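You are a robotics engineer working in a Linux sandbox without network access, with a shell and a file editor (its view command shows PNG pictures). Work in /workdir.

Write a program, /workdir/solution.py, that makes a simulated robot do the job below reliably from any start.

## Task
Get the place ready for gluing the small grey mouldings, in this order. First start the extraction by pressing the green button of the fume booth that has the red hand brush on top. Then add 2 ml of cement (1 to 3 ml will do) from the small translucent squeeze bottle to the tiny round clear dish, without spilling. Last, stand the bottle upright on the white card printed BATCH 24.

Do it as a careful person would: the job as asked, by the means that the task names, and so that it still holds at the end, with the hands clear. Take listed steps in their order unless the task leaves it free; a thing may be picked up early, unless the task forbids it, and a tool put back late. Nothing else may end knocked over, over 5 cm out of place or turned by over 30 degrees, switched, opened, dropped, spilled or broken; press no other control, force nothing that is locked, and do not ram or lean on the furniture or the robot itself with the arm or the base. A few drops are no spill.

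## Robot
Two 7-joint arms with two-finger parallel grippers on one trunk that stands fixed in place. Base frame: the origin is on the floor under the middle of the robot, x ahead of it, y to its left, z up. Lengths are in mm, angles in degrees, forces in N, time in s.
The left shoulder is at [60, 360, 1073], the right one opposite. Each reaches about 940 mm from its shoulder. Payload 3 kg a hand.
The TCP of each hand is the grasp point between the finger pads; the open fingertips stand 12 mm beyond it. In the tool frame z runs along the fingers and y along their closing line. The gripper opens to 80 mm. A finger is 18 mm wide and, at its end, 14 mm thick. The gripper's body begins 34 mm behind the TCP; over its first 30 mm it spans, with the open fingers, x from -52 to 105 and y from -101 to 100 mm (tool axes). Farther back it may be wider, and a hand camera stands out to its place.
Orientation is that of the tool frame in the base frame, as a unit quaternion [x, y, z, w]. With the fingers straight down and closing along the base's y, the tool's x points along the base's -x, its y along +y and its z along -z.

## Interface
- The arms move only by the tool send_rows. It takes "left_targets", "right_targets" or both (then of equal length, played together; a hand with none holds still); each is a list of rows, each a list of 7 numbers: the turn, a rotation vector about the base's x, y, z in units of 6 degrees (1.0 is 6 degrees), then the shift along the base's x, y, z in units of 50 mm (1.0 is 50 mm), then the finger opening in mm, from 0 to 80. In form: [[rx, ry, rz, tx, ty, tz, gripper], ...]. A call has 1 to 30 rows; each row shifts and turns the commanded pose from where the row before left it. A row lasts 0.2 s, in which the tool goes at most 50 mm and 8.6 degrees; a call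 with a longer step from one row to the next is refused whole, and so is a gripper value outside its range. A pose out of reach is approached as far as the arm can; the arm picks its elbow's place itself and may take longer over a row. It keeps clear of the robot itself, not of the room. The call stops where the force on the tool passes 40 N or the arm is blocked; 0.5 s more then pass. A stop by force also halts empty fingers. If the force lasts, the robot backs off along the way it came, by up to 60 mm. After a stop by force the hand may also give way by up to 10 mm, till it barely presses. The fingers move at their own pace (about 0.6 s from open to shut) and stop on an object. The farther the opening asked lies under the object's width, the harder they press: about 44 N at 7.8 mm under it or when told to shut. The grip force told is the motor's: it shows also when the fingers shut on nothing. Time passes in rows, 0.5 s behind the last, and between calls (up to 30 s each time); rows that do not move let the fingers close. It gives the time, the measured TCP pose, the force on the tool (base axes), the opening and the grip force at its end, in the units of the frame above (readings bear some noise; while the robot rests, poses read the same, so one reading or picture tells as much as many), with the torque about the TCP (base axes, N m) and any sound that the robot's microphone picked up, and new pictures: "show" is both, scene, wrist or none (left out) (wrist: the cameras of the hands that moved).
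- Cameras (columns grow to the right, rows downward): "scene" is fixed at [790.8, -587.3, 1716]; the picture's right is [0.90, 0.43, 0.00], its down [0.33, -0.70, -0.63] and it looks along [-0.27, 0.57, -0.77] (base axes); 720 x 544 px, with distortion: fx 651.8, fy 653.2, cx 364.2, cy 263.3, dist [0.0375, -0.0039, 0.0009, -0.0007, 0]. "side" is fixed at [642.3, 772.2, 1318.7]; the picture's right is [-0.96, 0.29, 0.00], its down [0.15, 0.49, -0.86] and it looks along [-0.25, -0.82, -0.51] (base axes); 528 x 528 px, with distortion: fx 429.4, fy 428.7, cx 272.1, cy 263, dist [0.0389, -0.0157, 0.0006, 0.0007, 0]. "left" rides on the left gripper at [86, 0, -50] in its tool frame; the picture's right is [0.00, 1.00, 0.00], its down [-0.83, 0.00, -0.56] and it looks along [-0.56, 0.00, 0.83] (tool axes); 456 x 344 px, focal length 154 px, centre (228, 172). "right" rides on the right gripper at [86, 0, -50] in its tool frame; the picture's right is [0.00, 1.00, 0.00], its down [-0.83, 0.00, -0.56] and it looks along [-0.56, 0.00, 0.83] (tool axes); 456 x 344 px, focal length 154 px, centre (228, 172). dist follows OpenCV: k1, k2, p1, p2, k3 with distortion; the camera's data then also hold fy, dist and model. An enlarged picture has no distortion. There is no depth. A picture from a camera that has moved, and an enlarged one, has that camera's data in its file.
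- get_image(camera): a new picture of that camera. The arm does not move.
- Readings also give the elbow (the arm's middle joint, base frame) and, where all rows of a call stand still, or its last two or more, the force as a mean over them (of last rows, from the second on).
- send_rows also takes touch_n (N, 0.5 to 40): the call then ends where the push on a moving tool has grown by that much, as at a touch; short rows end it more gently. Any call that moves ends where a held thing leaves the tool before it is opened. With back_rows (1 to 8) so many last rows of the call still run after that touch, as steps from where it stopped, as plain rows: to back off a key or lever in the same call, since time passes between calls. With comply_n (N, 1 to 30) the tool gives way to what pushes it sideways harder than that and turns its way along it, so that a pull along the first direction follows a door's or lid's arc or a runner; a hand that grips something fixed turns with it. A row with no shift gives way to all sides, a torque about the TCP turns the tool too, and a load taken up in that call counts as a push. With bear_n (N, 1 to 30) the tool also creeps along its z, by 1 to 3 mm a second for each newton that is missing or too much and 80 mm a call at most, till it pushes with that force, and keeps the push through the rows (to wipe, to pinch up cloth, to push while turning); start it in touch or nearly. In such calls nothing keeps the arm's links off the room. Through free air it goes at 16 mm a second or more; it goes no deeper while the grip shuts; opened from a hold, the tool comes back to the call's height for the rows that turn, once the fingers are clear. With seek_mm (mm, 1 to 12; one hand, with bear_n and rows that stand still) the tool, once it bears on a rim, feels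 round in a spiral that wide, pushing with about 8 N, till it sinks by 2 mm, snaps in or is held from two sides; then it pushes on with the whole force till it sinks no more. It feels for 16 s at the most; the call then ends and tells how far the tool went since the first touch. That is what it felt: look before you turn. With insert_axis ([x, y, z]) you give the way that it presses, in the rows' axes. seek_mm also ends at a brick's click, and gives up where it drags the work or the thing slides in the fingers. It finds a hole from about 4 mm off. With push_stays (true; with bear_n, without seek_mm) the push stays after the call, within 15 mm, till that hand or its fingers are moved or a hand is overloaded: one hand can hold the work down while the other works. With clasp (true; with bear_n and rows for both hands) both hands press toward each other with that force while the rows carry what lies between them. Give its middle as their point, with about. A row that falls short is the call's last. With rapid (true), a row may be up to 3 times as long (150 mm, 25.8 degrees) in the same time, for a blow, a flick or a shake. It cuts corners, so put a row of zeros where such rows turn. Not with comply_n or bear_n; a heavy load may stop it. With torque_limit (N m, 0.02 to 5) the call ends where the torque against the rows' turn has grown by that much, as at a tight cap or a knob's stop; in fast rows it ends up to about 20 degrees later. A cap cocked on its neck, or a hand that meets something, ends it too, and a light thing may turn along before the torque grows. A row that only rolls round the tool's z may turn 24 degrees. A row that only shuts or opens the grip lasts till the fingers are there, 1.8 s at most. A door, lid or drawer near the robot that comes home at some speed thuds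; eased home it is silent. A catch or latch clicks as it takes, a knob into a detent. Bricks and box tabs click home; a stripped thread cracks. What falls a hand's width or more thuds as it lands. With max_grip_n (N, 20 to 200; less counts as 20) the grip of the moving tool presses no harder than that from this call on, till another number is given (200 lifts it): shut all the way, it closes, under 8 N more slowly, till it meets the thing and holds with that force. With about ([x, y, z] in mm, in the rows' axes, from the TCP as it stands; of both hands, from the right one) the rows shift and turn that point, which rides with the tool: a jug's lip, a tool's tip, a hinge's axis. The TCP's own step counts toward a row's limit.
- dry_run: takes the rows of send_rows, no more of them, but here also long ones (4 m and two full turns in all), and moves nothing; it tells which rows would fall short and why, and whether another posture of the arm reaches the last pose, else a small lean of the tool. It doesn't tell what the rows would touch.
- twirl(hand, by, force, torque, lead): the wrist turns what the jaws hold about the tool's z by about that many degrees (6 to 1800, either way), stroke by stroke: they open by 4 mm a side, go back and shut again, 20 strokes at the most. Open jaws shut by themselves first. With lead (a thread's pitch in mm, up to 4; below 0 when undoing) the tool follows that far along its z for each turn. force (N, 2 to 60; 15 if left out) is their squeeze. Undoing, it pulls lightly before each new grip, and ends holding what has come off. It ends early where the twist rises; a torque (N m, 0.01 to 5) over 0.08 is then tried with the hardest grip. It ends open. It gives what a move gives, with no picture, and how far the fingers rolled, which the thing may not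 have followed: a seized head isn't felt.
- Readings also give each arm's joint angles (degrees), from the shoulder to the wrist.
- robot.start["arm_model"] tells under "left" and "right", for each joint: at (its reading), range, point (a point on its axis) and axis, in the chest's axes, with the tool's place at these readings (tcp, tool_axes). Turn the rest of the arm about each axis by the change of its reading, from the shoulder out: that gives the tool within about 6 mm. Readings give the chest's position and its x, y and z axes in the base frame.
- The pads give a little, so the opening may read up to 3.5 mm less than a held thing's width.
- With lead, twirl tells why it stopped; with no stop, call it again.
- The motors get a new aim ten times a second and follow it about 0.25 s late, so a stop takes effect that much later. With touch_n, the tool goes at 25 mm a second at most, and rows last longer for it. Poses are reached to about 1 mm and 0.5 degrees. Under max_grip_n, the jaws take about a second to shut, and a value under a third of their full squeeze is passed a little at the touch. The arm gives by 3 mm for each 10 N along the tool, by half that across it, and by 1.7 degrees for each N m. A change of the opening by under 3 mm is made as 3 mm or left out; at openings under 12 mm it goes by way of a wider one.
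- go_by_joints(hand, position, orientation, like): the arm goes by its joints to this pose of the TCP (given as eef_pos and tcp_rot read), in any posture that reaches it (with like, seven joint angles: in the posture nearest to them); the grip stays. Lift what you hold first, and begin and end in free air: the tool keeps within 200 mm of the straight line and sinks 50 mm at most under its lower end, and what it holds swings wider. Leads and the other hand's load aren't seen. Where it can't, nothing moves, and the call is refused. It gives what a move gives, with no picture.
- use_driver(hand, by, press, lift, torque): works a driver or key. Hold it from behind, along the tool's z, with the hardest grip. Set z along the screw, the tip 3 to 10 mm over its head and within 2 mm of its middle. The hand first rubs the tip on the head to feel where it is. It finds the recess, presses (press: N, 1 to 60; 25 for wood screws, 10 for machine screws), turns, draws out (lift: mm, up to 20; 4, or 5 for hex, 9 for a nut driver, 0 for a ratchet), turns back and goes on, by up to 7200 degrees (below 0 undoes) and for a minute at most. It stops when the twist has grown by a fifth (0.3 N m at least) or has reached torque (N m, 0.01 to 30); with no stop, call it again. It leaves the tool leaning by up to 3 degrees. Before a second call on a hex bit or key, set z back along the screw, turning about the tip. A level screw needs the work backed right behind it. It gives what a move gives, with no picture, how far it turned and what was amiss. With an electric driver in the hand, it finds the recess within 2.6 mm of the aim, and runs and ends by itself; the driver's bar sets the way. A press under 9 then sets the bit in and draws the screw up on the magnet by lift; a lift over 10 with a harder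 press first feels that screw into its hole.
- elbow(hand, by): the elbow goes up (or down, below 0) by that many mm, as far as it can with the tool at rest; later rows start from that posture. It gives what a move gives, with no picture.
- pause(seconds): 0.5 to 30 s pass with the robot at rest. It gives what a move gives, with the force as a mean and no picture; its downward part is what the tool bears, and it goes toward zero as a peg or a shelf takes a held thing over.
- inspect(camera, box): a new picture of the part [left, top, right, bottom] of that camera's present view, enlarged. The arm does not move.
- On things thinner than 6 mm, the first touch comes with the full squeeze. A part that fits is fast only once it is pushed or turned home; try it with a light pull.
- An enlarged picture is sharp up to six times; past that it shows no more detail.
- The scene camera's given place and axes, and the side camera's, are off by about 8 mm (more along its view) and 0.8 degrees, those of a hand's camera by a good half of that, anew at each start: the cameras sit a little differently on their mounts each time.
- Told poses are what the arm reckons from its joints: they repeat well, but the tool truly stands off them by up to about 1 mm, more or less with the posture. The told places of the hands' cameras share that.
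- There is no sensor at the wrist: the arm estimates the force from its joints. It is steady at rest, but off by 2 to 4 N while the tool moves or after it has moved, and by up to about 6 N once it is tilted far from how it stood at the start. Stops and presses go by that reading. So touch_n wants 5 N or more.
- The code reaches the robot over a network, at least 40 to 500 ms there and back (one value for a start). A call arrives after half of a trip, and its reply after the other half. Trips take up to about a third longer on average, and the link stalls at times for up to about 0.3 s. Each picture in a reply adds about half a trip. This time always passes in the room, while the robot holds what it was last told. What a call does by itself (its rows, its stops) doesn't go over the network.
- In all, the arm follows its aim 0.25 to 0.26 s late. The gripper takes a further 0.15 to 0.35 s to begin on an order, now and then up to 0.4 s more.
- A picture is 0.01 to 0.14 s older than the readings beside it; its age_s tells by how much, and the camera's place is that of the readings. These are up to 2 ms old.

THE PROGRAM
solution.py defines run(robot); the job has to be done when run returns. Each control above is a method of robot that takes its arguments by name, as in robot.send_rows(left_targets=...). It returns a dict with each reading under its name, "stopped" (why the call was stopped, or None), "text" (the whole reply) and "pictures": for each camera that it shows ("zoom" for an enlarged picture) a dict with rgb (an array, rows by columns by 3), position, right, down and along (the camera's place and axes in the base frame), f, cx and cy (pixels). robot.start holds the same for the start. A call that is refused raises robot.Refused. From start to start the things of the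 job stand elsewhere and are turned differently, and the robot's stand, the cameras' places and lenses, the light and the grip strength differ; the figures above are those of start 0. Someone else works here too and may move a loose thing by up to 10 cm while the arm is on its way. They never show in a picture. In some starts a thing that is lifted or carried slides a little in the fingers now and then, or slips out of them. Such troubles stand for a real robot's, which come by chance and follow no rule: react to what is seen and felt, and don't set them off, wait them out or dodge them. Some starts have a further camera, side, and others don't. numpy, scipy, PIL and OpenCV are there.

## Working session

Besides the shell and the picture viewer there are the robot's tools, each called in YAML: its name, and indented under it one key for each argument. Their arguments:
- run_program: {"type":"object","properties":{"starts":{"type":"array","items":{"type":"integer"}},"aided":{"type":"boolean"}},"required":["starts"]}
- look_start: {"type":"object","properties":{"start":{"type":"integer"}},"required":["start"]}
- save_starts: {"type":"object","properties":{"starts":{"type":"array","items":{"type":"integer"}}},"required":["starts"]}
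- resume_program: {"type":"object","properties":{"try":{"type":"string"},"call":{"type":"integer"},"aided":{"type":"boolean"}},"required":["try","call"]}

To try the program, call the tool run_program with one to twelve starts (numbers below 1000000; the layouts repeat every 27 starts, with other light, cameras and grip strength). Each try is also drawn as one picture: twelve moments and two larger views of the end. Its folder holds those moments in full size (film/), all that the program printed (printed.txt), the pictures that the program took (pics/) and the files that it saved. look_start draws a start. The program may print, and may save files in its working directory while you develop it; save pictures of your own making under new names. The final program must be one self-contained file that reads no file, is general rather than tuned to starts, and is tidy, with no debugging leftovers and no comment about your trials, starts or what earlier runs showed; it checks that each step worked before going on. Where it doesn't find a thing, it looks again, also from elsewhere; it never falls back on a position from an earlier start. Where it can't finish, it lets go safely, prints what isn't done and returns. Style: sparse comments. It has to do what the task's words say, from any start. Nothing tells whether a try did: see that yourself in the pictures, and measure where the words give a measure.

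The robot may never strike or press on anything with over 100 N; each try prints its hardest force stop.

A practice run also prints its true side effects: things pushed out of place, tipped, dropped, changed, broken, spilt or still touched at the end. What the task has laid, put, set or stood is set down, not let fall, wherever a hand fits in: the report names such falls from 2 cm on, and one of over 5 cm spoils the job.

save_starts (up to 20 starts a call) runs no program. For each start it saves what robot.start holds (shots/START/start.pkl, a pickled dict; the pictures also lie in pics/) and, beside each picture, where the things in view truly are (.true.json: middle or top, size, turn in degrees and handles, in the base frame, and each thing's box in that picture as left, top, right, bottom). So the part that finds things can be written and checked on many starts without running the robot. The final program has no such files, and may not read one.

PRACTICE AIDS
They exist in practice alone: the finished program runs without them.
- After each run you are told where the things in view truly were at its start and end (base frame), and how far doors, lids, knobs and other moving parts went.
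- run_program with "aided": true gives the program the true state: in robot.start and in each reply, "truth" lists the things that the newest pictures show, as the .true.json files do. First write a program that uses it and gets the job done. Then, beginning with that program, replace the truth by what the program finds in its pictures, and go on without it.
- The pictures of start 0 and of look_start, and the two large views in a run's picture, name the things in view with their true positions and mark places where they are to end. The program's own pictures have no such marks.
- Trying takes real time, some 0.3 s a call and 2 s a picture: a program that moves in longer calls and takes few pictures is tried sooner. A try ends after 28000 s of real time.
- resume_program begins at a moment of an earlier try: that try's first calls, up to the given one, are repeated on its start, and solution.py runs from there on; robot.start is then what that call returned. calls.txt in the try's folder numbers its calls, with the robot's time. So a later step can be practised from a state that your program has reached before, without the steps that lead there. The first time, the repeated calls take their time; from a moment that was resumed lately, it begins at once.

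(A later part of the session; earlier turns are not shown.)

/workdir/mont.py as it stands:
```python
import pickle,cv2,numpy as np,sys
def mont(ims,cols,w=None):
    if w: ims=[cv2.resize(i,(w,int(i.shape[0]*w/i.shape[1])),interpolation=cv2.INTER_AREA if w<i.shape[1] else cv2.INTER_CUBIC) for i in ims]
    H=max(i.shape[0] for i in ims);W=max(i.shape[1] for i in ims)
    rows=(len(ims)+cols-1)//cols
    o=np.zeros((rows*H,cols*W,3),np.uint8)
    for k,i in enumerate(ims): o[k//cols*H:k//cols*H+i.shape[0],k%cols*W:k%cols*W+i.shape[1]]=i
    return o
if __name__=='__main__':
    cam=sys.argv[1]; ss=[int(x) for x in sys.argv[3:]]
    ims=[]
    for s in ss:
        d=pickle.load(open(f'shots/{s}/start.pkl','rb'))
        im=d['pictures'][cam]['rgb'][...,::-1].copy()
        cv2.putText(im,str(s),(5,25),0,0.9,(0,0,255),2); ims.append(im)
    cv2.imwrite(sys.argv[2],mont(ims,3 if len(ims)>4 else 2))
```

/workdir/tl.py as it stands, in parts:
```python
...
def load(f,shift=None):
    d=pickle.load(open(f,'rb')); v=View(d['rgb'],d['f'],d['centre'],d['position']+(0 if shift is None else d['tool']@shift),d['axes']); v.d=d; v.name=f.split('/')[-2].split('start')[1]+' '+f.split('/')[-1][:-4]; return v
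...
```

run_program:
  starts: [155,156,157,159,160,161,162,164,166,167,168,169]

```text
start 155: the program ran to its end; ended at 213 s after 127 calls; force stops 0; side effects: none; picture: runs/060_start155/film.png
truly, at the start (base frame, mm): green start button of the left fume booth middle [844.0, -213.0, 898.0], slid to -0.0 (shut 0.0, open 4.0); squeeze bottle of plastic cement middle [527.0, 436.0, 791.0], turned 30.0 degrees; clear cement dish middle [713.0, 93.0, 753.0], turned -2.0 degrees; batch card middle [300.0, 258.0, 751.0], turned 168.0 degrees; red stop button of the left fume booth middle [844.0, -219.0, 985.0], slid to -0.0 (shut 0.0, open 4.0); small moulding middle [661.0, 351.0, 752.0], turned -90.0 degrees; plain-headed moulding middle [650.0, 277.0, 754.0], turned -65.0 degrees; cone peg middle [606.0, 220.0, 752.0], turned -70.0 degrees; cone peg middle [586.0, 204.0, 752.0], turned 150.0 degrees; small moulding middle [674.0, 333.0, 752.0], turned -40.0 degrees; cone peg middle [620.0, 222.0, 752.0], turned 10.0 degrees; cone peg middle [602.0, 201.0, 752.0], turned 160.0 degrees; cone peg middle [632.0, 208.0, 752.0], turned -120.0 degrees; cone peg middle [594.0, 188.0, 752.0], turned -30.0 degrees; cone peg middle [615.0, 195.0, 752.0], turned -10.0 degrees; cone peg middle [586.0, 173.0, 752.0], turned 70.0 degrees
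truly, at the end (base frame, mm): green start button of the left fume booth middle [844.0, -213.0, 898.0], slid to -0.0 (shut 0.0, open 4.0); squeeze bottle of plastic cement middle [299.0, 258.0, 794.0], turned 107.0 degrees; clear cement dish middle [713.0, 93.0, 753.0], turned -2.0 degrees; batch card middle [300.0, 258.0, 751.0], turned 168.0 degrees
truly, parts that move: green start button of the left fume booth slides from 0 (shut) to 4 (open) mm: -0 at the start, -0 to 3.7 on the way, -0 at the end; red stop button of the left fume booth slides from 0 (shut) to 4 (open) mm: -0 at the start, -0 to -0 on the way, -0 at the end; fan speed knob of the left fume booth turns from 0 (shut) to 120 (open) degrees: 0 at the start, 0 to 0 on the way, 0 at the end; thumb key of the lighter slides from 0 (shut) to 5 (open) mm: -0 at the start, -0 to -0 on the way, -0 at the end
survey| 49 b 0.38 [526.3 435.3] | 54 c 0.75 [298.8 258. ] | 61 d 0.77 [714.6  94.1] | 71 b 0.37 [526.1 438.1] | FILL 24.2| .18.5 ............103 d 0.77 [712.7  94.3] | 
DOSE h45 l8 L 4.5| (8.3) 20.4 (13.4) .>20.4 L None| (13.3) .>20.1 L 5.8| (13.3) .>20.9 L 6.6| (13.6) .>20.1 L 6.7| (13.2) .>20.4 L 7.5| given 1.86/1.68| .........189 c 0.63 [298.6 258. ] | ..touch -0.5| .204 b 0.33 [298.2 257.9] | 209 b 0.32 [298.3 257.9] | FILL 23.1| byfill 1.40| Done: the extraction is on, about 1.9 ml were added, and the bottle stands on the card.

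start 156: the program ran to its end; ended at 168 s after 100 calls; force stops 0; side effects: none; picture: runs/060_start156/film.png
truly, at the start (base frame, mm): green start button of the left fume booth middle [844.0, -213.0, 898.0], slid to -0.0 (shut 0.0, open 4.0); squeeze bottle of plastic cement middle [570.0, 308.0, 791.0], turned -175.0 degrees; clear cement dish middle [533.0, 406.0, 753.0], turned 175.0 degrees; batch card middle [308.0, 385.0, 751.0], turned -85.0 degrees; red stop button of the left fume booth middle [844.0, -219.0, 985.0], slid to -0.0 (shut 0.0, open 4.0); cone peg middle [586.0, 204.0, 752.0], turned 150.0 degrees; cone peg middle [606.0, 220.0, 752.0], turned -70.0 degrees; cone peg middle [602.0, 201.0, 752.0], turned 160.0 degrees; cone peg middle [594.0, 187.0, 752.0], turned -30.0 degrees; cone peg middle [620.0, 221.0, 752.0], turned 10.0 degrees; cone peg middle [586.0, 173.0, 752.0], turned 70.0 degrees; cone peg middle [615.0, 195.0, 752.0], turned -10.0 degrees; fan speed knob of the left fume booth middle [841.0, -219.0, 820.0], turned to 0.0 degrees (shut 0.0, open 120.0); cone peg middle [607.0, 181.0, 752.0], turned 25.0 degrees; cone peg middle [632.0, 208.0, 752.0], turned -120.0 degrees; plain-headed moulding middle [650.0, 277.0, 754.0], turned -65.0 degrees
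truly, at the end (base frame, mm): green start button of the left fume booth middle [844.0, -213.0, 898.0], slid to -0.0 (shut 0.0, open 4.0); squeeze bottle of plastic cement middle [308.0, 384.0, 794.0], turned -111.0 degrees; clear cement dish middle [533.0, 406.0, 753.0], turned 175.0 degrees; batch card middle [308.0, 385.0, 751.0], turned -85.0 degrees
truly, parts that move: green start button of the left fume booth slides from 0 (shut) to 4 (open) mm: -0 at the start, -0 to 3.7 on the way, -0 at the end; red stop button of the left fume booth slides from 0 (shut) to 4 (open) mm: -0 at the start, -0 to -0 on the way, -0 at the end; fan speed knob of the left fume booth turns from 0 (shut) to 120 (open) degrees: 0 at the start, 0 to 0 on the way, 0 at the end
survey| 42 b 0.38 [571.2 308.2] | 46 c 0.71 [308.4 385. ] | 52 d 0.71 [533.7 406.3] | 59 b 0.42 [569.7 307.4] | FILL 24.4| .20.1 ...75 d 0.72 [533.4 405.1] | 
DOSE h105 l0 L 4.1| (17.1) 19.8 (13.3) .>19.8 L None| (13.0) .>19.8 L None| (13.1) .>20.0 L 5.7| (12.8) .>18.7 L 6.1| (12.8) .>20.4 L 6.9| given 1.74/1.62| .....147 c 0.61 [308.3 384.5] | ..touch -0.1| .159 b 0.37 [308.4 384.3] | 164 b 0.37 [308.6 384. ] | FILL 23.55| byfill 1.08| Done: the extraction is on, about 1.7 ml were added, and the bottle stands on the card.

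start 157: the program ran to its end; ended at 189 s after 119 calls; force stops 0; side effects: none; picture: runs/060_start157/film.png
truly, at the start (base frame, mm): green start button of the left fume booth middle [844.0, -213.0, 898.0], slid to -0.0 (shut 0.0, open 4.0); squeeze bottle of plastic cement middle [597.0, 381.0, 791.0], turned -47.0 degrees; clear cement dish middle [704.0, 92.0, 753.0], turned -161.0 degrees; batch card middle [325.0, 336.0, 751.0], turned 35.0 degrees; cone peg middle [586.0, 204.0, 752.0], turned 150.0 degrees; cone peg middle [606.0, 220.0, 752.0], turned -70.0 degrees; cone peg middle [602.0, 201.0, 752.0], turned 160.0 degrees; cone peg middle [594.0, 187.0, 752.0], turned -30.0 degrees; cone peg middle [620.0, 221.0, 752.0], turned 10.0 degrees; cone peg middle [586.0, 173.0, 752.0], turned 70.0 degrees; cone peg middle [615.0, 195.0, 752.0], turned -10.0 degrees; cone peg middle [607.0, 181.0, 752.0], turned 25.0 degrees; cone peg middle [632.0, 208.0, 752.0], turned -120.0 degrees; plain-headed moulding middle [650.0, 277.0, 754.0], turned -65.0 degrees; cone peg middle [609.0, 163.0, 752.0], turned -140.0 degrees; cone peg middle [630.0, 192.0, 752.0], turned 110.0 degrees
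truly, at the end (base frame, mm): green start button of the left fume booth middle [844.0, -213.0, 898.0], slid to -0.0 (shut 0.0, open 4.0); squeeze bottle of plastic cement middle [318.0, 336.0, 794.0], turned 125.0 degrees; clear cement dish middle [704.0, 92.0, 753.0], turned -161.0 degrees; batch card middle [325.0, 336.0, 751.0], turned 35.0 degrees
truly, parts that move: green start button of the left fume booth slides from 0 (shut) to 4 (open) mm: -0 at the start, -0 to 3.4 on the way, -0 at the end; red stop button of the left fume booth slides from 0 (shut) to 4 (open) mm: -0 at the start, -0 to -0 on the way, -0 at the end; fan speed knob of the left fume booth turns from 0 (shut) to 120 (open) degrees: 0 at the start, 0 to 0 on the way, 0 at the end; thumb key of the lighter slides from 0 (shut) to 5 (open) mm: -0 at the start, -0 to -0 on the way, -0 at the end
survey| 41 b 0.57 [596.3 381.2] | 46 c 0.73 [324.7 335.8] | 52 d 0.79 [703.8  91. ] | 62 b 0.39 [597.1 380.4] | FILL 24.1| .21.0 .......j+0.5 90 d 0.78 [703.9  91. ] | 
DOSE h255 l8 L 4.8| (13.3) .>20.8 L None| (13.3) .>20.2 L 6.3| (13.2) .>20.1 L 6.4| (13.0) .>20.9 L 6.8| (13.4) .>20.6 L 7.7| given 1.80/1.75| j+2.7 ..j+1.7 ......167 c 0.65 [324.1 334.7] | ..touch 0.4| .179 b 0.36 [318.2 336.3] d6| 184 b 0.37 [318.1 335.8] | FILL 22.7| byfill 1.78| Done: the extraction is on, about 1.8 ml were added, and the bottle stands on the card.

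start 159: the program ran to its end; ended at 174 s after 113 calls; force stops 0; side effects: none; picture: runs/060_start159/film.png
truly, at the start (base frame, mm): green start button of the left fume booth middle [894.0, -163.0, 898.0], slid to -0.0 (shut 0.0, open 4.0); squeeze bottle of plastic cement middle [665.0, 434.0, 791.0], turned -159.0 degrees; clear cement dish middle [771.0, 317.0, 753.0], turned 55.0 degrees; batch card middle [445.0, 314.0, 751.0], turned 82.0 degrees; plain-headed moulding middle [700.0, 327.0, 754.0], turned -65.0 degrees; crumpled tape scrap middle [807.0, 236.0, 753.0], turned -125.0 degrees; blue dispensing needle middle [798.0, 218.0, 753.0], turned -148.0 degrees; crumpled tape scrap middle [825.0, 226.0, 753.0], turned -40.0 degrees; plate moulding middle [845.0, 349.0, 752.0], turned 80.0 degrees; plate moulding middle [844.0, 367.0, 752.0], turned -30.0 degrees; plain-headed moulding middle [850.0, 331.0, 754.0], turned 110.0 degrees; sheet of paper with paint spots middle [958.0, 455.0, 1060.0], its own corners [[904.0, 506.0, 1060.0], [912.0, 397.0, 1060.0], [1012.0, 404.0, 1060.0], [1004.0, 513.0, 1060.0]], 100% lying open; black-headed moulding middle [786.0, 105.0, 754.0], turned 110.0 degrees; plate moulding middle [858.0, 358.0, 752.0], turned -80.0 degrees; thumb key of the lighter middle [857.0, 231.0, 756.0], slid to -0.0 (shut 0.0, open 5.0); beige tray of sorted mouldings middle [717.0, -591.0, 759.0], turned -96.0 degrees
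truly, at the end (base frame, mm): green start button of the left fume booth middle [894.0, -163.0, 898.0], slid to -0.0 (shut 0.0, open 4.0); squeeze bottle of plastic cement middle [445.0, 314.0, 794.0], turned -129.0 degrees; clear cement dish middle [771.0, 317.0, 753.0], turned 55.0 degrees; batch card middle [445.0, 314.0, 751.0], turned 82.0 degrees
truly, parts that move: green start button of the left fume booth slides from 0 (shut) to 4 (open) mm: -0 at the start, -0 to 3.8 on the way, -0 at the end; thumb key of the lighter slides from 0 (shut) to 5 (open) mm: -0 at the start, -0 to -0 on the way, -0 at the end; red stop button of the left fume booth slides from 0 (shut) to 4 (open) mm: -0 at the start, -0 to -0 on the way, -0 at the end; fan speed knob of the left fume booth turns from 0 (shut) to 120 (open) degrees: 0 at the start, 0 to 0 on the way, 0 at the end
survey| 42 b 0.53 [664.6 434.1] | 48 c 0.77 [445.2 314.5] | 54 d 0.70 [771.6 317. ] | 57 b 0.41 [665.1 433.6] | FILL 24.3| .19.6 .......78 d 0.71 [771.3 316.7] | 
DOSE h75 l4 L 4.5| (16.4) 20.2 (12.6) .>20.2 L None| (12.8) .>19.6 L None| (12.3) .>19.0 L 6.2| (12.0) .>19.1 L 6.8| (12.5) .>19.6 L 7.0| given 1.55/1.69| .......154 c 0.61 [445.3 314.7] | ..touch 0.6| .165 b 0.43 [445.3 314. ] | 170 b 0.42 [445.1 313.7] | FILL 23.2| byfill 1.40| Done: the extraction is on, about 1.6 ml were added, and the bottle stands on the card.

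start 160: the program ran to its end; ended at 216 s after 125 calls; force stops 0; side effects: none; picture: runs/060_start160/film.png
truly, at the start (base frame, mm): green start button of the left fume booth middle [844.0, -263.0, 898.0], slid to -0.0 (shut 0.0, open 4.0); squeeze bottle of plastic cement middle [552.0, 236.0, 791.0], turned 163.0 degrees; clear cement dish middle [734.0, 201.0, 753.0], turned 153.0 degrees; batch card middle [377.0, 284.0, 751.0], turned 37.0 degrees; plain-headed moulding middle [650.0, 227.0, 754.0], turned -65.0 degrees; cone peg middle [606.0, 170.0, 752.0], turned -70.0 degrees; cone peg middle [620.0, 171.0, 752.0], turned 10.0 degrees; cone peg middle [586.0, 154.0, 752.0], turned 150.0 degrees; cone peg middle [602.0, 151.0, 752.0], turned 160.0 degrees; cone peg middle [632.0, 158.0, 752.0], turned -120.0 degrees; cone peg middle [615.0, 145.0, 752.0], turned -10.0 degrees; cone peg middle [630.0, 142.0, 752.0], turned 110.0 degrees; cone peg middle [594.0, 137.0, 752.0], turned -30.0 degrees; cone peg middle [607.0, 131.0, 752.0], turned 25.0 degrees; cone peg middle [586.0, 123.0, 752.0], turned 70.0 degrees; cone peg middle [609.0, 113.0, 752.0], turned -140.0 degrees
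truly, at the end (base frame, mm): green start button of the left fume booth middle [844.0, -263.0, 898.0], slid to -0.0 (shut 0.0, open 4.0); squeeze bottle of plastic cement middle [375.0, 284.0, 794.0], turned -13.0 degrees; clear cement dish middle [734.0, 201.0, 753.0], turned 153.0 degrees; batch card middle [377.0, 284.0, 751.0], turned 37.0 degrees
truly, parts that move: green start button of the left fume booth slides from 0 (shut) to 4 (open) mm: -0 at the start, -0 to 4 on the way, -0 at the end; red stop button of the left fume booth slides from 0 (shut) to 4 (open) mm: -0 at the start, -0 to -0 on the way, -0 at the end; fan speed knob of the left fume booth turns from 0 (shut) to 120 (open) degrees: 0 at the start, 0 to 0 on the way, 0 at the end; thumb key of the lighter slides from 0 (shut) to 5 (open) mm: -0 at the start, -0 to -0 on the way, -0 at the end
survey| 45 b 0.44 [552.9 234.8] | 50 c 0.78 [377.4 283.1] | 58 d 0.78 [734.4 200.4] | 62 b 0.38 [552.3 234.7] | FILL 24.0| .18.1 h18.5 p66 [-51.    0.9  20. ]|ASIDE| touch 1.1| .80 b 0.42 [553.2 236.5] | 83 b 0.39 [553.6 236.8] | .19.6 .......111 d 0.73 [733.7 200.5] | 
DOSE h-300 l0 L 5.1| (12.2) .>19.4 L None| (12.0) .>19.1 L 5.9| (11.8) .>19.4 L 6.8| (11.8) .>19.3 L 7.0| (12.1) .>19.2 L 7.6| given 1.55/1.75| ........192 c 0.65 [376.4 284.1] | ..touch 1.0| .206 b 0.40 [374.3 284.7] | 212 b 0.42 [375.2 284.4] | FILL 22.8| byfill 1.52| Done: the extraction is on, about 1.6 ml were added, and the bottle stands on the card.

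start 161: the program ran to its end; ended at 239 s after 161 calls; force stops 0; side effects: none; picture: runs/060_start161/film.png
truly, at the start (base frame, mm): green start button of the left fume booth middle [894.0, -263.0, 898.0], slid to -0.0 (shut 0.0, open 4.0); squeeze bottle of plastic cement middle [653.0, 319.0, 791.0], turned 58.0 degrees; clear cement dish middle [605.0, 19.0, 753.0], turned 63.0 degrees; batch card middle [460.0, 386.0, 751.0], turned 130.0 degrees; cone peg middle [656.0, 170.0, 752.0], turned -70.0 degrees; cone peg middle [636.0, 154.0, 752.0], turned 150.0 degrees; plain-headed moulding middle [700.0, 227.0, 754.0], turned -65.0 degrees; cone peg middle [670.0, 171.0, 752.0], turned 10.0 degrees; cone peg middle [652.0, 151.0, 752.0], turned 160.0 degrees; cone peg middle [644.0, 137.0, 752.0], turned -30.0 degrees; cone peg middle [682.0, 158.0, 752.0], turned -120.0 degrees; cone peg middle [665.0, 145.0, 752.0], turned -10.0 degrees; cone peg middle [636.0, 123.0, 752.0], turned 70.0 degrees; cone peg middle [657.0, 131.0, 752.0], turned 25.0 degrees; cone peg middle [680.0, 142.0, 752.0], turned 110.0 degrees; cone peg middle [659.0, 113.0, 752.0], turned -140.0 degrees
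truly, at the end (base frame, mm): green start button of the left fume booth middle [894.0, -263.0, 898.0], slid to -0.0 (shut 0.0, open 4.0); squeeze bottle of plastic cement middle [460.0, 386.0, 794.0], turned -179.0 degrees; clear cement dish middle [605.0, 19.0, 753.0], turned 63.0 degrees; batch card middle [460.0, 386.0, 751.0], turned 130.0 degrees
truly, parts that move: green start button of the left fume booth slides from 0 (shut) to 4 (open) mm: -0 at the start, -0 to 3.6 on the way, -0 at the end; red stop button of the left fume booth slides from 0 (shut) to 4 (open) mm: -0 at the start, -0 to -0 on the way, -0 at the end; fan speed knob of the left fume booth turns from 0 (shut) to 120 (open) degrees: 0 at the start, 0 to 0 on the way, 0 at the end
survey| 41 b 0.51 [653.1 318.2] | 45 c 0.71 [460.6 385.6] | 51 d 0.80 [605.3  18.8] | 56 b 0.32 [652.4 318.7] | FILL 24.3| .20.0 .....j-0.5 .....85 d 0.75 [605.  19.] | 
DOSE h255 l0 L 4.0| (7.2) 19.3 (13.2) h3.6 p69 [-37.5  -0.6  14.7]|19.2 given 0.00/0.00| h3.3 p69 [-37.2  -0.6  14.1]|..112 d 0.77 [605.1  18.7] | 
DOSE h-120 l0 L 4.5| (13.4) .>19.2 L None| (13.7) .>18.8 L None| (13.8) .>19.5 L 5.9| (13.5) .>19.2 L 6.1| (13.7) .>19.6 L 6.8| (13.5) .>19.4 L 7.4| given 1.80/1.64| .......194 c 0.58 [459.6 385.7] | ..touch -0.4| .205 b 0.36 [463.2 402.1] d17| 207 b 0.34 [463.7 402.2] | .19.4 ...219 c 0.57 [460.4 385.3] | ..touch 0.1| .231 b 0.35 [460.  385.2] | 236 b 0.33 [460.3 385.1] | FILL 22.9| byfill 1.78| Done: the extraction is on, about 1.8 ml were added, and the bottle stands on the card.

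start 162: the program ran to its end; ended at 190 s after 124 calls; force stops 0; side effects: none; picture: runs/060_start162/film.png
truly, at the start (base frame, mm): green start button of the left fume booth middle [844.0, -213.0, 898.0], slid to -0.0 (shut 0.0, open 4.0); squeeze bottle of plastic cement middle [516.0, 381.0, 791.0], turned 38.0 degrees; clear cement dish middle [544.0, 109.0, 753.0], turned -112.0 degrees; batch card middle [329.0, 236.0, 751.0], turned -166.0 degrees; red stop button of the left fume booth middle [844.0, -219.0, 985.0], slid to -0.0 (shut 0.0, open 4.0); big blue parts bin middle [639.0, -307.0, 790.0], turned -95.0 degrees; fan speed knob of the left fume booth middle [841.0, -219.0, 820.0], turned to 0.0 degrees (shut 0.0, open 120.0); black-headed moulding middle [654.0, -55.0, 754.0], turned 80.0 degrees; black-headed moulding middle [642.0, -37.0, 754.0], turned -130.0 degrees; black-headed moulding middle [688.0, -37.0, 754.0], turned -60.0 degrees; black-headed moulding middle [706.0, -32.0, 754.0], turned 30.0 degrees; black-headed moulding middle [628.0, -21.0, 754.0], turned 170.0 degrees; black-headed moulding middle [613.0, -12.0, 754.0], turned 110.0 degrees; black-headed moulding middle [724.0, -17.0, 754.0], turned -30.0 degrees; black-headed moulding middle [599.0, -4.0, 754.0], turned -160.0 degrees; white stirring stick middle [829.0, -227.0, 753.0], turned 28.0 degrees
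truly, at the end (base frame, mm): green start button of the left fume booth middle [844.0, -213.0, 898.0], slid to -0.0 (shut 0.0, open 4.0); squeeze bottle of plastic cement middle [332.0, 237.0, 794.0], turned 78.0 degrees; clear cement dish middle [544.0, 109.0, 753.0], turned -112.0 degrees; batch card middle [329.0, 236.0, 751.0], turned -166.0 degrees
truly, parts that move: green start button of the left fume booth slides from 0 (shut) to 4 (open) mm: -0 at the start, -0 to 3.6 on the way, -0 at the end; red stop button of the left fume booth slides from 0 (shut) to 4 (open) mm: -0 at the start, -0 to -0 on the way, -0 at the end; fan speed knob of the left fume booth turns from 0 (shut) to 120 (open) degrees: 0 at the start, 0 to 0 on the way, 0 at the end
survey| 42 b 0.36 [518.6 380.6] | 46 c 0.71 [330.9 235.7] | 51 d 0.81 [545.9 108.5] | 55 b 0.41 [516.5 380.1] | FILL 23.65| .18.4 j+0.3 .....j+0.5 .76 d 0.76 [545.2 109.3] | 
DOSE h210 l4 L 4.2| (7.9) 19.1 (12.3) .>18.7 L None| (12.2) .>18.5 L None| (9.9) 19.1 (14.2) h2.6 p64 [-33.1  -0.3  19.9]|>18.9 L 5.2| (14.4) .>19.0 L 5.7| (14.1) .>19.1 L 6.0| (14.2) .>19.0 L 6.5| (14.5) 19.0 (12.4) .>18.9 L 6.9| given 1.67/1.84| .....171 c 0.63 [331.8 236.5] | ..touch 0.1| .182 b 0.30 [334.2 235.9] | 187 b 0.30 [334.3 235.8] | FILL 22.95| byfill 0.89| Done: the extraction is on, about 1.7 ml were added, and the bottle stands on the card.

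start 164: the program ran to its end; ended at 153 s after 100 calls; force stops 0; side effects: none; picture: runs/060_start164/film.png
truly, at the start (base frame, mm): green start button of the left fume booth middle [844.0, -213.0, 898.0], slid to -0.0 (shut 0.0, open 4.0); squeeze bottle of plastic cement middle [562.0, 254.0, 791.0], turned 68.0 degrees; clear cement dish middle [473.0, 316.0, 753.0], turned -9.0 degrees; batch card middle [364.0, 299.0, 751.0], turned 97.0 degrees; sheet of paper with paint spots middle [908.0, 405.0, 1060.0], its own corners [[854.0, 456.0, 1060.0], [862.0, 347.0, 1060.0], [962.0, 354.0, 1060.0], [954.0, 463.0, 1060.0]], 100% lying open; plain-headed moulding middle [650.0, 277.0, 754.0], turned -65.0 degrees; small moulding middle [674.0, 333.0, 752.0], turned -40.0 degrees; cone peg middle [620.0, 222.0, 752.0], turned 10.0 degrees; cone peg middle [586.0, 204.0, 752.0], turned 150.0 degrees; cone peg middle [602.0, 201.0, 752.0], turned 160.0 degrees; cone peg middle [632.0, 208.0, 752.0], turned -120.0 degrees; cone peg middle [630.0, 192.0, 752.0], turned 110.0 degrees; cone peg middle [586.0, 173.0, 752.0], turned 70.0 degrees; cone peg middle [609.0, 163.0, 752.0], turned -140.0 degrees; beige tray of sorted mouldings middle [667.0, -641.0, 759.0], turned -96.0 degrees; cone peg middle [682.0, 127.0, 752.0], turned 50.0 degrees
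truly, at the end (base frame, mm): green start button of the left fume booth middle [844.0, -213.0, 898.0], slid to -0.0 (shut 0.0, open 4.0); squeeze bottle of plastic cement middle [364.0, 297.0, 794.0], turned 23.0 degrees; clear cement dish middle [473.0, 316.0, 753.0], turned -9.0 degrees; batch card middle [364.0, 299.0, 751.0], turned 97.0 degrees
truly, parts that move: green start button of the left fume booth slides from 0 (shut) to 4 (open) mm: -0 at the start, -0 to 3.7 on the way, -0 at the end; red stop button of the left fume booth slides from 0 (shut) to 4 (open) mm: -0 at the start, -0 to -0 on the way, -0 at the end; fan speed knob of the left fume booth turns from 0 (shut) to 120 (open) degrees: 0 at the start, 0 to 0 on the way, 0 at the end
survey| 39 b 0.42 [560.6 253.2] | 43 c 0.76 [362.8 298.2] d7| 47 d 0.65 [472.1 315.5] | 52 b 0.34 [562.9 252. ] | FILL 24.05| .20.0 ......72 d 0.69 [473.3 315. ] | 
DOSE h-120 l4 L 5.2| (10.8) .>19.3 L None| (10.8) .>19.3 L None| (10.8) .>19.8 L 7.0| (11.1) .>19.5 L 7.6| (11.1) .>19.2 L 8.0| given 1.74/2.04| ...134 c 0.65 [363.4 297. ] | ..touch 0.5| .145 b 0.37 [363.1 295. ] | 150 b 0.37 [363.2 295.1] | FILL 22.75| byfill 1.65| Done: the extraction is on, about 1.7 ml were added, and the bottle stands on the card.

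start 166: the program ran to its end; ended at 197 s after 118 calls; force stops 0; side effects: none; picture: runs/060_start166/film.png
truly, at the start (base frame, mm): green start button of the left fume booth middle [844.0, -163.0, 898.0], slid to -0.0 (shut 0.0, open 4.0); squeeze bottle of plastic cement middle [523.0, 483.0, 791.0], turned 66.0 degrees; clear cement dish middle [522.0, 130.0, 753.0], turned 31.0 degrees; batch card middle [468.0, 240.0, 751.0], turned -62.0 degrees; red stop button of the left fume booth middle [844.0, -169.0, 985.0], slid to -0.0 (shut 0.0, open 4.0); big blue parts bin middle [639.0, -257.0, 790.0], turned -95.0 degrees; fan speed knob of the left fume booth middle [841.0, -169.0, 820.0], turned to 0.0 degrees (shut 0.0, open 120.0); white stirring stick middle [829.0, -177.0, 753.0], turned 28.0 degrees; cone peg middle [586.0, 254.0, 752.0], turned 150.0 degrees; cone peg middle [606.0, 270.0, 752.0], turned -70.0 degrees; cone peg middle [602.0, 251.0, 752.0], turned 160.0 degrees; cone peg middle [594.0, 237.0, 752.0], turned -30.0 degrees; cone peg middle [586.0, 223.0, 752.0], turned 70.0 degrees; cone peg middle [620.0, 271.0, 752.0], turned 10.0 degrees; cone peg middle [615.0, 245.0, 752.0], turned -10.0 degrees; cone peg middle [607.0, 231.0, 752.0], turned 25.0 degrees
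truly, at the end (base frame, mm): green start button of the left fume booth middle [844.0, -163.0, 898.0], slid to -0.0 (shut 0.0, open 4.0); squeeze bottle of plastic cement middle [470.0, 241.0, 794.0], turned 168.0 degrees; clear cement dish middle [522.0, 130.0, 753.0], turned 31.0 degrees; batch card middle [468.0, 240.0, 751.0], turned -62.0 degrees
truly, parts that move: green start button of the left fume booth slides from 0 (shut) to 4 (open) mm: -0 at the start, -0 to 3.6 on the way, -0 at the end; red stop button of the left fume booth slides from 0 (shut) to 4 (open) mm: -0 at the start, -0 to -0 on the way, -0 at the end; fan speed knob of the left fume booth turns from 0 (shut) to 120 (open) degrees: 0 at the start, 0 to 0 on the way, 0 at the end
survey| 44 b 0.31 [526.2 481.2] | 48 c 0.52 [469.6 239.3] | 53 d 0.71 [523.9 130. ] | 58 b 0.36 [522.8 480.9] | FILL 24.6| .21.7 ...h4.1 p65 [-35.3   0.2  22.4]|....h3.0 p61 [-34.1   0.2  25.8]|ASIDE| notouch -0.6| h3.6 p57 [-31.5   0.2  28.1]|98 b 0.34 [562.  177.2] d9| 101 b 0.33 [559.7 177.6] | h3.4 p66 [-33.7   0.7  18.2]|21.9 ...118 d 0.68 [522.1 130.1] | 
DOSE h-120 l4 L 3.7| (7.4) 21.1 (9.0) 21.9 (11.2) .>21.7 L None| (12.0) .>20.6 L 5.4| (11.3) j+0.1 >21.6 L 6.4| given 1.67/1.41| ...175 c 0.46 [468.8 240.6] | ..notouch -0.6| .188 b 0.32 [470.9 242.1] | 193 b 0.31 [471.2 242.5] | FILL 23.25| byfill 1.71| Done: the extraction is on, about 1.7 ml were added, and the bottle stands on the card.

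start 167: the program ran to its end; ended at 191 s after 112 calls; force stops 0; side effects: none; picture: runs/060_start167/film.png
truly, at the start (base frame, mm): green start button of the left fume booth middle [844.0, -213.0, 898.0], slid to -0.0 (shut 0.0, open 4.0); squeeze bottle of plastic cement middle [568.0, 270.0, 791.0], turned -58.0 degrees; clear cement dish middle [638.0, 97.0, 753.0], turned -171.0 degrees; batch card middle [450.0, 183.0, 751.0], turned 156.0 degrees; sheet of paper with paint spots middle [908.0, 405.0, 1060.0], its own corners [[854.0, 456.0, 1060.0], [862.0, 346.0, 1060.0], [962.0, 353.0, 1060.0], [954.0, 463.0, 1060.0]], 100% lying open; plain-headed moulding middle [650.0, 277.0, 754.0], turned -65.0 degrees; small moulding middle [661.0, 351.0, 752.0], turned -90.0 degrees; small moulding middle [674.0, 333.0, 752.0], turned -40.0 degrees; cone peg middle [606.0, 220.0, 752.0], turned -70.0 degrees; cone peg middle [620.0, 221.0, 752.0], turned 10.0 degrees; cone peg middle [632.0, 208.0, 752.0], turned -120.0 degrees; cone peg middle [586.0, 204.0, 752.0], turned 150.0 degrees; cone peg middle [602.0, 201.0, 752.0], turned 160.0 degrees; cone peg middle [615.0, 195.0, 752.0], turned -10.0 degrees; cone peg middle [630.0, 192.0, 752.0], turned 110.0 degrees; cone peg middle [594.0, 187.0, 752.0], turned -30.0 degrees
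truly, at the end (base frame, mm): green start button of the left fume booth middle [844.0, -213.0, 898.0], slid to -0.0 (shut 0.0, open 4.0); squeeze bottle of plastic cement middle [447.0, 182.0, 794.0], turned -1.0 degrees; clear cement dish middle [638.0, 97.0, 753.0], turned -171.0 degrees; batch card middle [450.0, 183.0, 751.0], turned 156.0 degrees
truly, parts that move: green start button of the left fume booth slides from 0 (shut) to 4 (open) mm: -0 at the start, -0 to 3.7 on the way, -0 at the end; red stop button of the left fume booth slides from 0 (shut) to 4 (open) mm: -0 at the start, -0 to -0 on the way, -0 at the end; fan speed knob of the left fume booth turns from 0 (shut) to 120 (open) degrees: 0 at the start, 0 to 0 on the way, 0 at the end
survey| 44 b 0.42 [567.9 267.6] | 48 c 0.72 [448.8 182. ] | 54 d 0.76 [638.1  95.8] | 60 b 0.39 [568.2 270.4] | FILL 24.4| .17.1 .j+0.6 ....81 d 0.80 [638.2  97.1] | 
DOSE h0 l0 L 5.1| (9.6) 17.0 (12.8) .>16.9 L None| (11.5) .>16.3 L None| (9.6) 16.6 (12.3) .>16.9 L 6.8| (12.2) .>16.9 L 7.2| (12.0) .>17.6 L 7.6| given 1.55/1.14| .......168 c 0.62 [448.3 182.6] | ..notouch -0.1| .181 b 0.36 [447.  181.9] | 187 b 0.37 [446.9 181.8] | FILL 23.8| byfill 0.76| Done: the extraction is on, about 1.6 ml were added, and the bottle stands on the card.

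start 168: the program ran to its end; ended at 248 s after 135 calls; force stops 0; side effects: none; picture: runs/060_start168/film.png
truly, at the start (base frame, mm): green start button of the left fume booth middle [894.0, -363.0, 898.0], slid to -0.0 (shut 0.0, open 4.0); squeeze bottle of plastic cement middle [597.0, 59.0, 791.0], turned 99.0 degrees; clear cement dish middle [785.0, 255.0, 753.0], turned 41.0 degrees; batch card middle [363.0, 234.0, 751.0], turned 28.0 degrees; red stop button of the left fume booth middle [894.0, -369.0, 985.0], slid to -0.0 (shut 0.0, open 4.0); big blue parts bin middle [689.0, -457.0, 790.0], turned -95.0 degrees; plain-headed moulding middle [700.0, 127.0, 754.0], turned -65.0 degrees; sheet of paper with paint spots middle [958.0, 255.0, 1060.0], its own corners [[904.0, 306.0, 1060.0], [912.0, 197.0, 1060.0], [1012.0, 204.0, 1060.0], [1004.0, 313.0, 1060.0]], 100% lying open; black-headed moulding middle [704.0, -205.0, 754.0], turned 80.0 degrees; black-headed moulding middle [692.0, -187.0, 754.0], turned -130.0 degrees; black-headed moulding middle [663.0, -162.0, 754.0], turned 110.0 degrees; black-headed moulding middle [678.0, -171.0, 754.0], turned 170.0 degrees; black-headed moulding middle [649.0, -154.0, 754.0], turned -160.0 degrees; square yellow-rimmed tray middle [726.0, 463.0, 760.0], turned -87.0 degrees; black-headed moulding middle [727.0, -198.0, 754.0], turned -80.0 degrees; black-headed moulding middle [655.0, -133.0, 754.0], turned 150.0 degrees
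truly, at the end (base frame, mm): green start button of the left fume booth middle [894.0, -363.0, 898.0], slid to -0.0 (shut 0.0, open 4.0); squeeze bottle of plastic cement middle [361.0, 233.0, 794.0], turned 148.0 degrees; clear cement dish middle [785.0, 255.0, 753.0], turned 41.0 degrees; batch card middle [363.0, 234.0, 751.0], turned 28.0 degrees
truly, parts that move: green start button of the left fume booth slides from 0 (shut) to 4 (open) mm: -0 at the start, -0 to 4 on the way, -0 at the end; red stop button of the left fume booth slides from 0 (shut) to 4 (open) mm: -0 at the start, -0 to -0 on the way, -0 at the end; fan speed knob of the left fume booth turns from 0 (shut) to 120 (open) degrees: 0 at the start, 0 to 0 on the way, 0 at the end
survey| 50 b 0.59 [597.   57.9] | 56 c 0.77 [364.6 232.5] | 64 d 0.75 [782.9 254.7] | 70 b 0.45 [596.3  58.6] | FILL 23.75| .19.6 .NOWAY| .h18.7 p66 [-50.2  -0.   25.7]|ASIDE| touch 1.8| .94 b 0.45 [623.7  85.7] | 96 b 0.44 [624.2  86.3] | .20.4 h18.5 p66 [-51.6   0.7  22.8]|ASIDE| touch 2.0| .115 b 0.47 [623.7  87.1] | 118 b 0.43 [623.9  87. ] | .20.1 .NOWAY| ......143 d 0.79 [784.  254.4] | 
DOSE h55 l12 L 4.5| (13.6) j+0.9 >20.1 L None| (14.0) .>20.3 L 5.5| (13.7) .>19.9 L 6.5| (14.0) .>20.2 L 7.8| given 2.05/1.21| .....j+0.7 ..220 c 0.70 [361.7 233. ] | ..touch 0.3| .237 b 0.39 [360.7 232.4] | 243 b 0.41 [360.8 232.5] | FILL 22.6| byfill 1.46| Done: the extraction is on, about 2.0 ml were added, and the bottle stands on the card.

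start 169: the program ran to its end; ended at 210 s after 119 calls; force stops 0; side effects: none; picture: runs/060_start169/film.png
truly, at the start (base frame, mm): green start button of the left fume booth middle [411.0, -783.0, 898.0], slid to -0.0 (shut 0.0, open 4.0); squeeze bottle of plastic cement middle [536.0, -177.0, 791.0], turned -142.0 degrees; clear cement dish middle [388.0, -242.0, 753.0], turned 122.0 degrees; batch card middle [482.0, 11.0, 751.0], turned 17.0 degrees; red stop button of the left fume booth middle [407.0, -787.0, 985.0], slid to -0.0 (shut 0.0, open 4.0); black-headed moulding middle [393.0, -516.0, 754.0], turned -175.0 degrees; black-headed moulding middle [425.0, -548.0, 754.0], turned -105.0 degrees; black-headed moulding middle [410.0, -548.0, 754.0], turned -125.0 degrees; black-headed moulding middle [394.0, -495.0, 754.0], turned 125.0 degrees; black-headed moulding middle [389.0, -537.0, 754.0], turned 35.0 degrees; black-headed moulding middle [441.0, -557.0, 754.0], turned -15.0 degrees; black-headed moulding middle [390.0, -478.0, 754.0], turned 65.0 degrees; black-headed moulding middle [465.0, -559.0, 754.0], turned -75.0 degrees; black-headed moulding middle [385.0, -462.0, 754.0], turned 155.0 degrees; black-headed moulding middle [477.0, -491.0, 754.0], turned -5.0 degrees; black-headed moulding middle [465.0, -470.0, 754.0], turned 115.0 degrees
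truly, at the end (base frame, mm): green start button of the left fume booth middle [411.0, -783.0, 898.0], slid to -0.0 (shut 0.0, open 4.0); squeeze bottle of plastic cement middle [483.0, 12.0, 794.0], turned 113.0 degrees; clear cement dish middle [388.0, -242.0, 753.0], turned 122.0 degrees; batch card middle [482.0, 11.0, 751.0], turned 17.0 degrees; red stop button of the left fume booth middle [407.0, -787.0, 985.0], slid to -0.0 (shut 0.0, open 4.0)
truly, parts that move: green start button of the left fume booth slides from 0 (shut) to 4 (open) mm: -0 at the start, -0 to 4 on the way, -0 at the end; red stop button of the left fume booth slides from 0 (shut) to 4 (open) mm: -0 at the start, -0 to -0 on the way, -0 at the end; fan speed knob of the left fume booth turns from 0 (shut) to 120 (open) degrees: 0 at the start, 0 to 0 on the way, 0 at the end
survey| 51 b 0.62 [ 536.6 -177. ] | 56 c 0.71 [483.  11.] | 61 d 0.81 [ 388.6 -241.7] | 69 b 0.41 [ 536.1 -176.3] | FILL 24.4| .18.7 ......90 d 0.78 [ 387.6 -241.6] | 
DOSE h-60 l0 L 4.9| (14.6) 18.5 (14.4) .>18.7 L 4.8| (15.1) 18.3 (11.1) .>17.9 L None| (11.8) .>18.2 L 6.0| (11.4) .>18.5 L 7.2| (10.4) 17.8 (15.0) 18.7 (10.8) .>18.5 L 7.3| (11.7) .>18.4 L 7.9| given 1.86/1.87| .....187 c 0.62 [482.8  11.7] | ..touch 0.2| .200 b 0.37 [483.4  12.2] | 206 b 0.37 [483.2  12.1] | FILL 23.0| byfill 1.78| Done: the extraction is on, about 1.9 ml were added, and the bottle stands on the card.
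```

```bash
cd /workdir && ls runs/028_start110 runs/028_start110/pics | head -150 | tr '\n' ' '; cat r3.py e.py tl.py mk.py
```

```text
runs/028_start110: 01_survey.pkl 02_survey.pkl 03_bottle.pkl 04_card.pkl 05_dish.pkl 06_bottle.pkl 07_hold.pkl 08_hold.pkl 09_survey.pkl 10_survey.pkl 11_bottle.pkl 12_bottle.pkl 13_hold.pkl 14_hold.pkl 15_hold.pkl 16_dish.pkl 17_pour.pkl 18_hold.pkl 19_hold.pkl 20_hold.pkl 21_hold.pkl 22_hold.pkl 23_poured.pkl 24_before.pkl 25_afterwards.pkl 26_hold.pkl 27_hold.pkl 28_card.pkl 29_bottle.pkl 30_survey.pkl 31_survey.pkl 32_bottle.pkl 33_bottle.pkl 34_bottle.pkl 35_survey.pkl 36_survey.pkl 37_bottle.pkl 38_bottle.pkl 39_bottle.pkl 40_survey.pkl 41_survey.pkl 42_survey.pkl 43_bottle.pkl 44_bottle.pkl 45_bottle.pkl calls.txt film film.png pics printed.txt solution.py  runs/028_start110/pics: 000_left.json 000_left.png 000_right.json 000_right.png 000_scene.json 000_scene.png 000_side.json 000_side.png 002_zoom.json 002_zoom.png 004_zoom.json 004_zoom.png 007_right.json 007_right.png 008_zoom.json 008_zoom.png 009_zoom.json 009_zoom.png 014_zoom.json 014_zoom.png 023_zoom.json 023_zoom.png 024_zoom.json 024_zoom.png 025_zoom.json 025_zoom.png 026_zoom.json 026_zoom.png 029_zoom.json 029_zoom.png 030_zoom.json 030_zoom.png 031_zoom.json 031_zoom.png 032_zoom.json 032_zoom.png 035_zoom.json 035_zoom.png 038_zoom.json 038_zoom.png 042_zoom.json 042_zoom.png 045_zoom.json 045_zoom.png 047_zoom.json 047_zoom.png 056_zoom.json 056_zoom.png 059_zoom.json 059_zoom.png 065_zoom.json 065_zoom.png 066_zoom.json 066_zoom.png 067_zoom.json 067_zoom.png 068_zoom.json 068_zoom.png 071_zoom.json 071_zoom.png 072_zoom.json 072_zoom.png 073_zoom.json 073_zoom.png 074_zoom.json 074_zoom.png 077_zoom.json 077_zoom.png 079_zoom.json 079_zoom.png 082_zoom.json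 082_zoom.png 088_zoom.json 088_zoom.png 091_zoom.json 091_zoom.png 093_zoom.json 093_zoom.png 094_zoom.json 094_zoom.png 097_zoom.json 097_zoom.png 098_zoom.json 098_zoom.png 103_zoom.json 103_zoom.png 108_zoom.json 108_zoom.png 112_zoom.json 112_zoom.png 117_zoom.json 117_zoom.png 118_zoom.json 118_zoom.png 121_zoom.json 121_zoom.png 
import pickle
np.set_printoptions(precision=2,suppress=True,linewidth=200)
Camera.__init__=lambda s,a:None
N=[0]
def run(robot):
    link=Link(robot); arm=Arm(link,'left',Obstacles()); arm.opening=SHUT
    def shot(tag,box=(148,20,308,260)):
        r=robot.inspect(camera='left',box=list(box)); N[0]+=1
        pickle.dump(dict(rgb=r['pictures']['zoom']['rgb']),open(f'{N[0]:02d}_{tag}.pkl','wb'))
    def wait(n,tag,s=.5):
        for _ in range(n): link.call('pause',seconds=s); print(tag,arm.read('grip_force'),arm.read('opening'),end=' | '); shot(tag)
    hold=Hold(66.15,np.array([-34.8,-.1,13.5])); dish=np.array([522.6,130.5,750.]); H=255
    def at(t,off=(0,0),lift=0,h=H): return over_dish(hold,dish+[*off,0],h,lift,t)
    def tilt(): return hold.pitch-arm.pose[4]
    exec(EXP,{**globals(),**locals()})
_rd=Job.read_dish
Job.read_dish=lambda s:_rd(s) and None
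_d2=Job.dip
def dip(s,h,l,d): f=_d2(s,h,l,LONG_DIP); _rd(s); return f
Job.dip=dip
SHORT_DIP=LONG_DIP
GOOD_DOSE=1.4
Job.stand_bottle=lambda s:None
import glob, pickle, sys, time
exec(''.join(open(f).read() for f in sorted(glob.glob('/workdir/src/*.py'))))
np.set_printoptions(precision=1,suppress=True,linewidth=220)
from mont import mont
def load(f,shift=None):
    d=pickle.load(open(f,'rb')); v=View(d['rgb'],d['f'],d['centre'],d['position']+(0 if shift is None else d['tool']@shift),d['axes']); v.d=d; v.name=f.split('/')[-2].split('start')[1]+' '+f.split('/')[-1][:-4]; return v
def show(ims,cols,w=None,out='view/a.png'): cv2.imwrite(out,mont([np.ascontiguousarray(i[...,::-1]) for i in ims],cols,w))
def label(im,t):
    im=np.ascontiguousarray(im); cv2.putText(im,t,(3,14),0,.5,(255,0,0),1); return im
_S={}
def cal(f):
    d=pickle.load(open(f,'rb')); run=f.rsplit('/',1)[0]; key=run,d['side']
    if key not in _S:
        _S[key]=None
        for g in sorted(glob.glob(run+'/*pads*.pkl')):
            v=load(g)
            if v.d['side']==d['side']: _S[key]=mount_shift(v,v.d['tcp'],v.d['tool']); break
    return load(f,_S[key])
def true(v,k): return on_bench(v.d['truth'][k]['centre'])
import sys,cv2,pickle,glob
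from mont import mont
out,cols,w=sys.argv[1],int(sys.argv[2]),int(sys.argv[3])
ims=[]
for f in sys.argv[4:]:
    im=pickle.load(open(f,'rb'))['rgb'][...,::-1].copy()
    cv2.putText(im,f.split('/')[-2][4:].replace('start','')+' '+f.split('/')[-1][:-4],(3,16),0,.55,(0,0,255),2); ims.append(im)
cv2.imwrite(out,mont(ims,cols,w or None))
```

```bash
cd /workdir && python mk.py view/a.png 3 480 runs/028_start110/{29_bottle,30_survey,31_survey,32_bottle,33_bottle,35_survey}.pkl; python -c "
import pickle
print(pickle.load(open('runs/028_start110/32_bottle.pkl','rb'))['truth']['bottle'])"
```

```text
{'name': 'squeeze bottle of plastic cement', 'centre': [366.0, 300.0, 773.0], 'size': [42.0, 42.0, 83.0], 'yaw': -171.0, 'tilt': 90, 'foot_top_z': [744.0, 803.0]}
```

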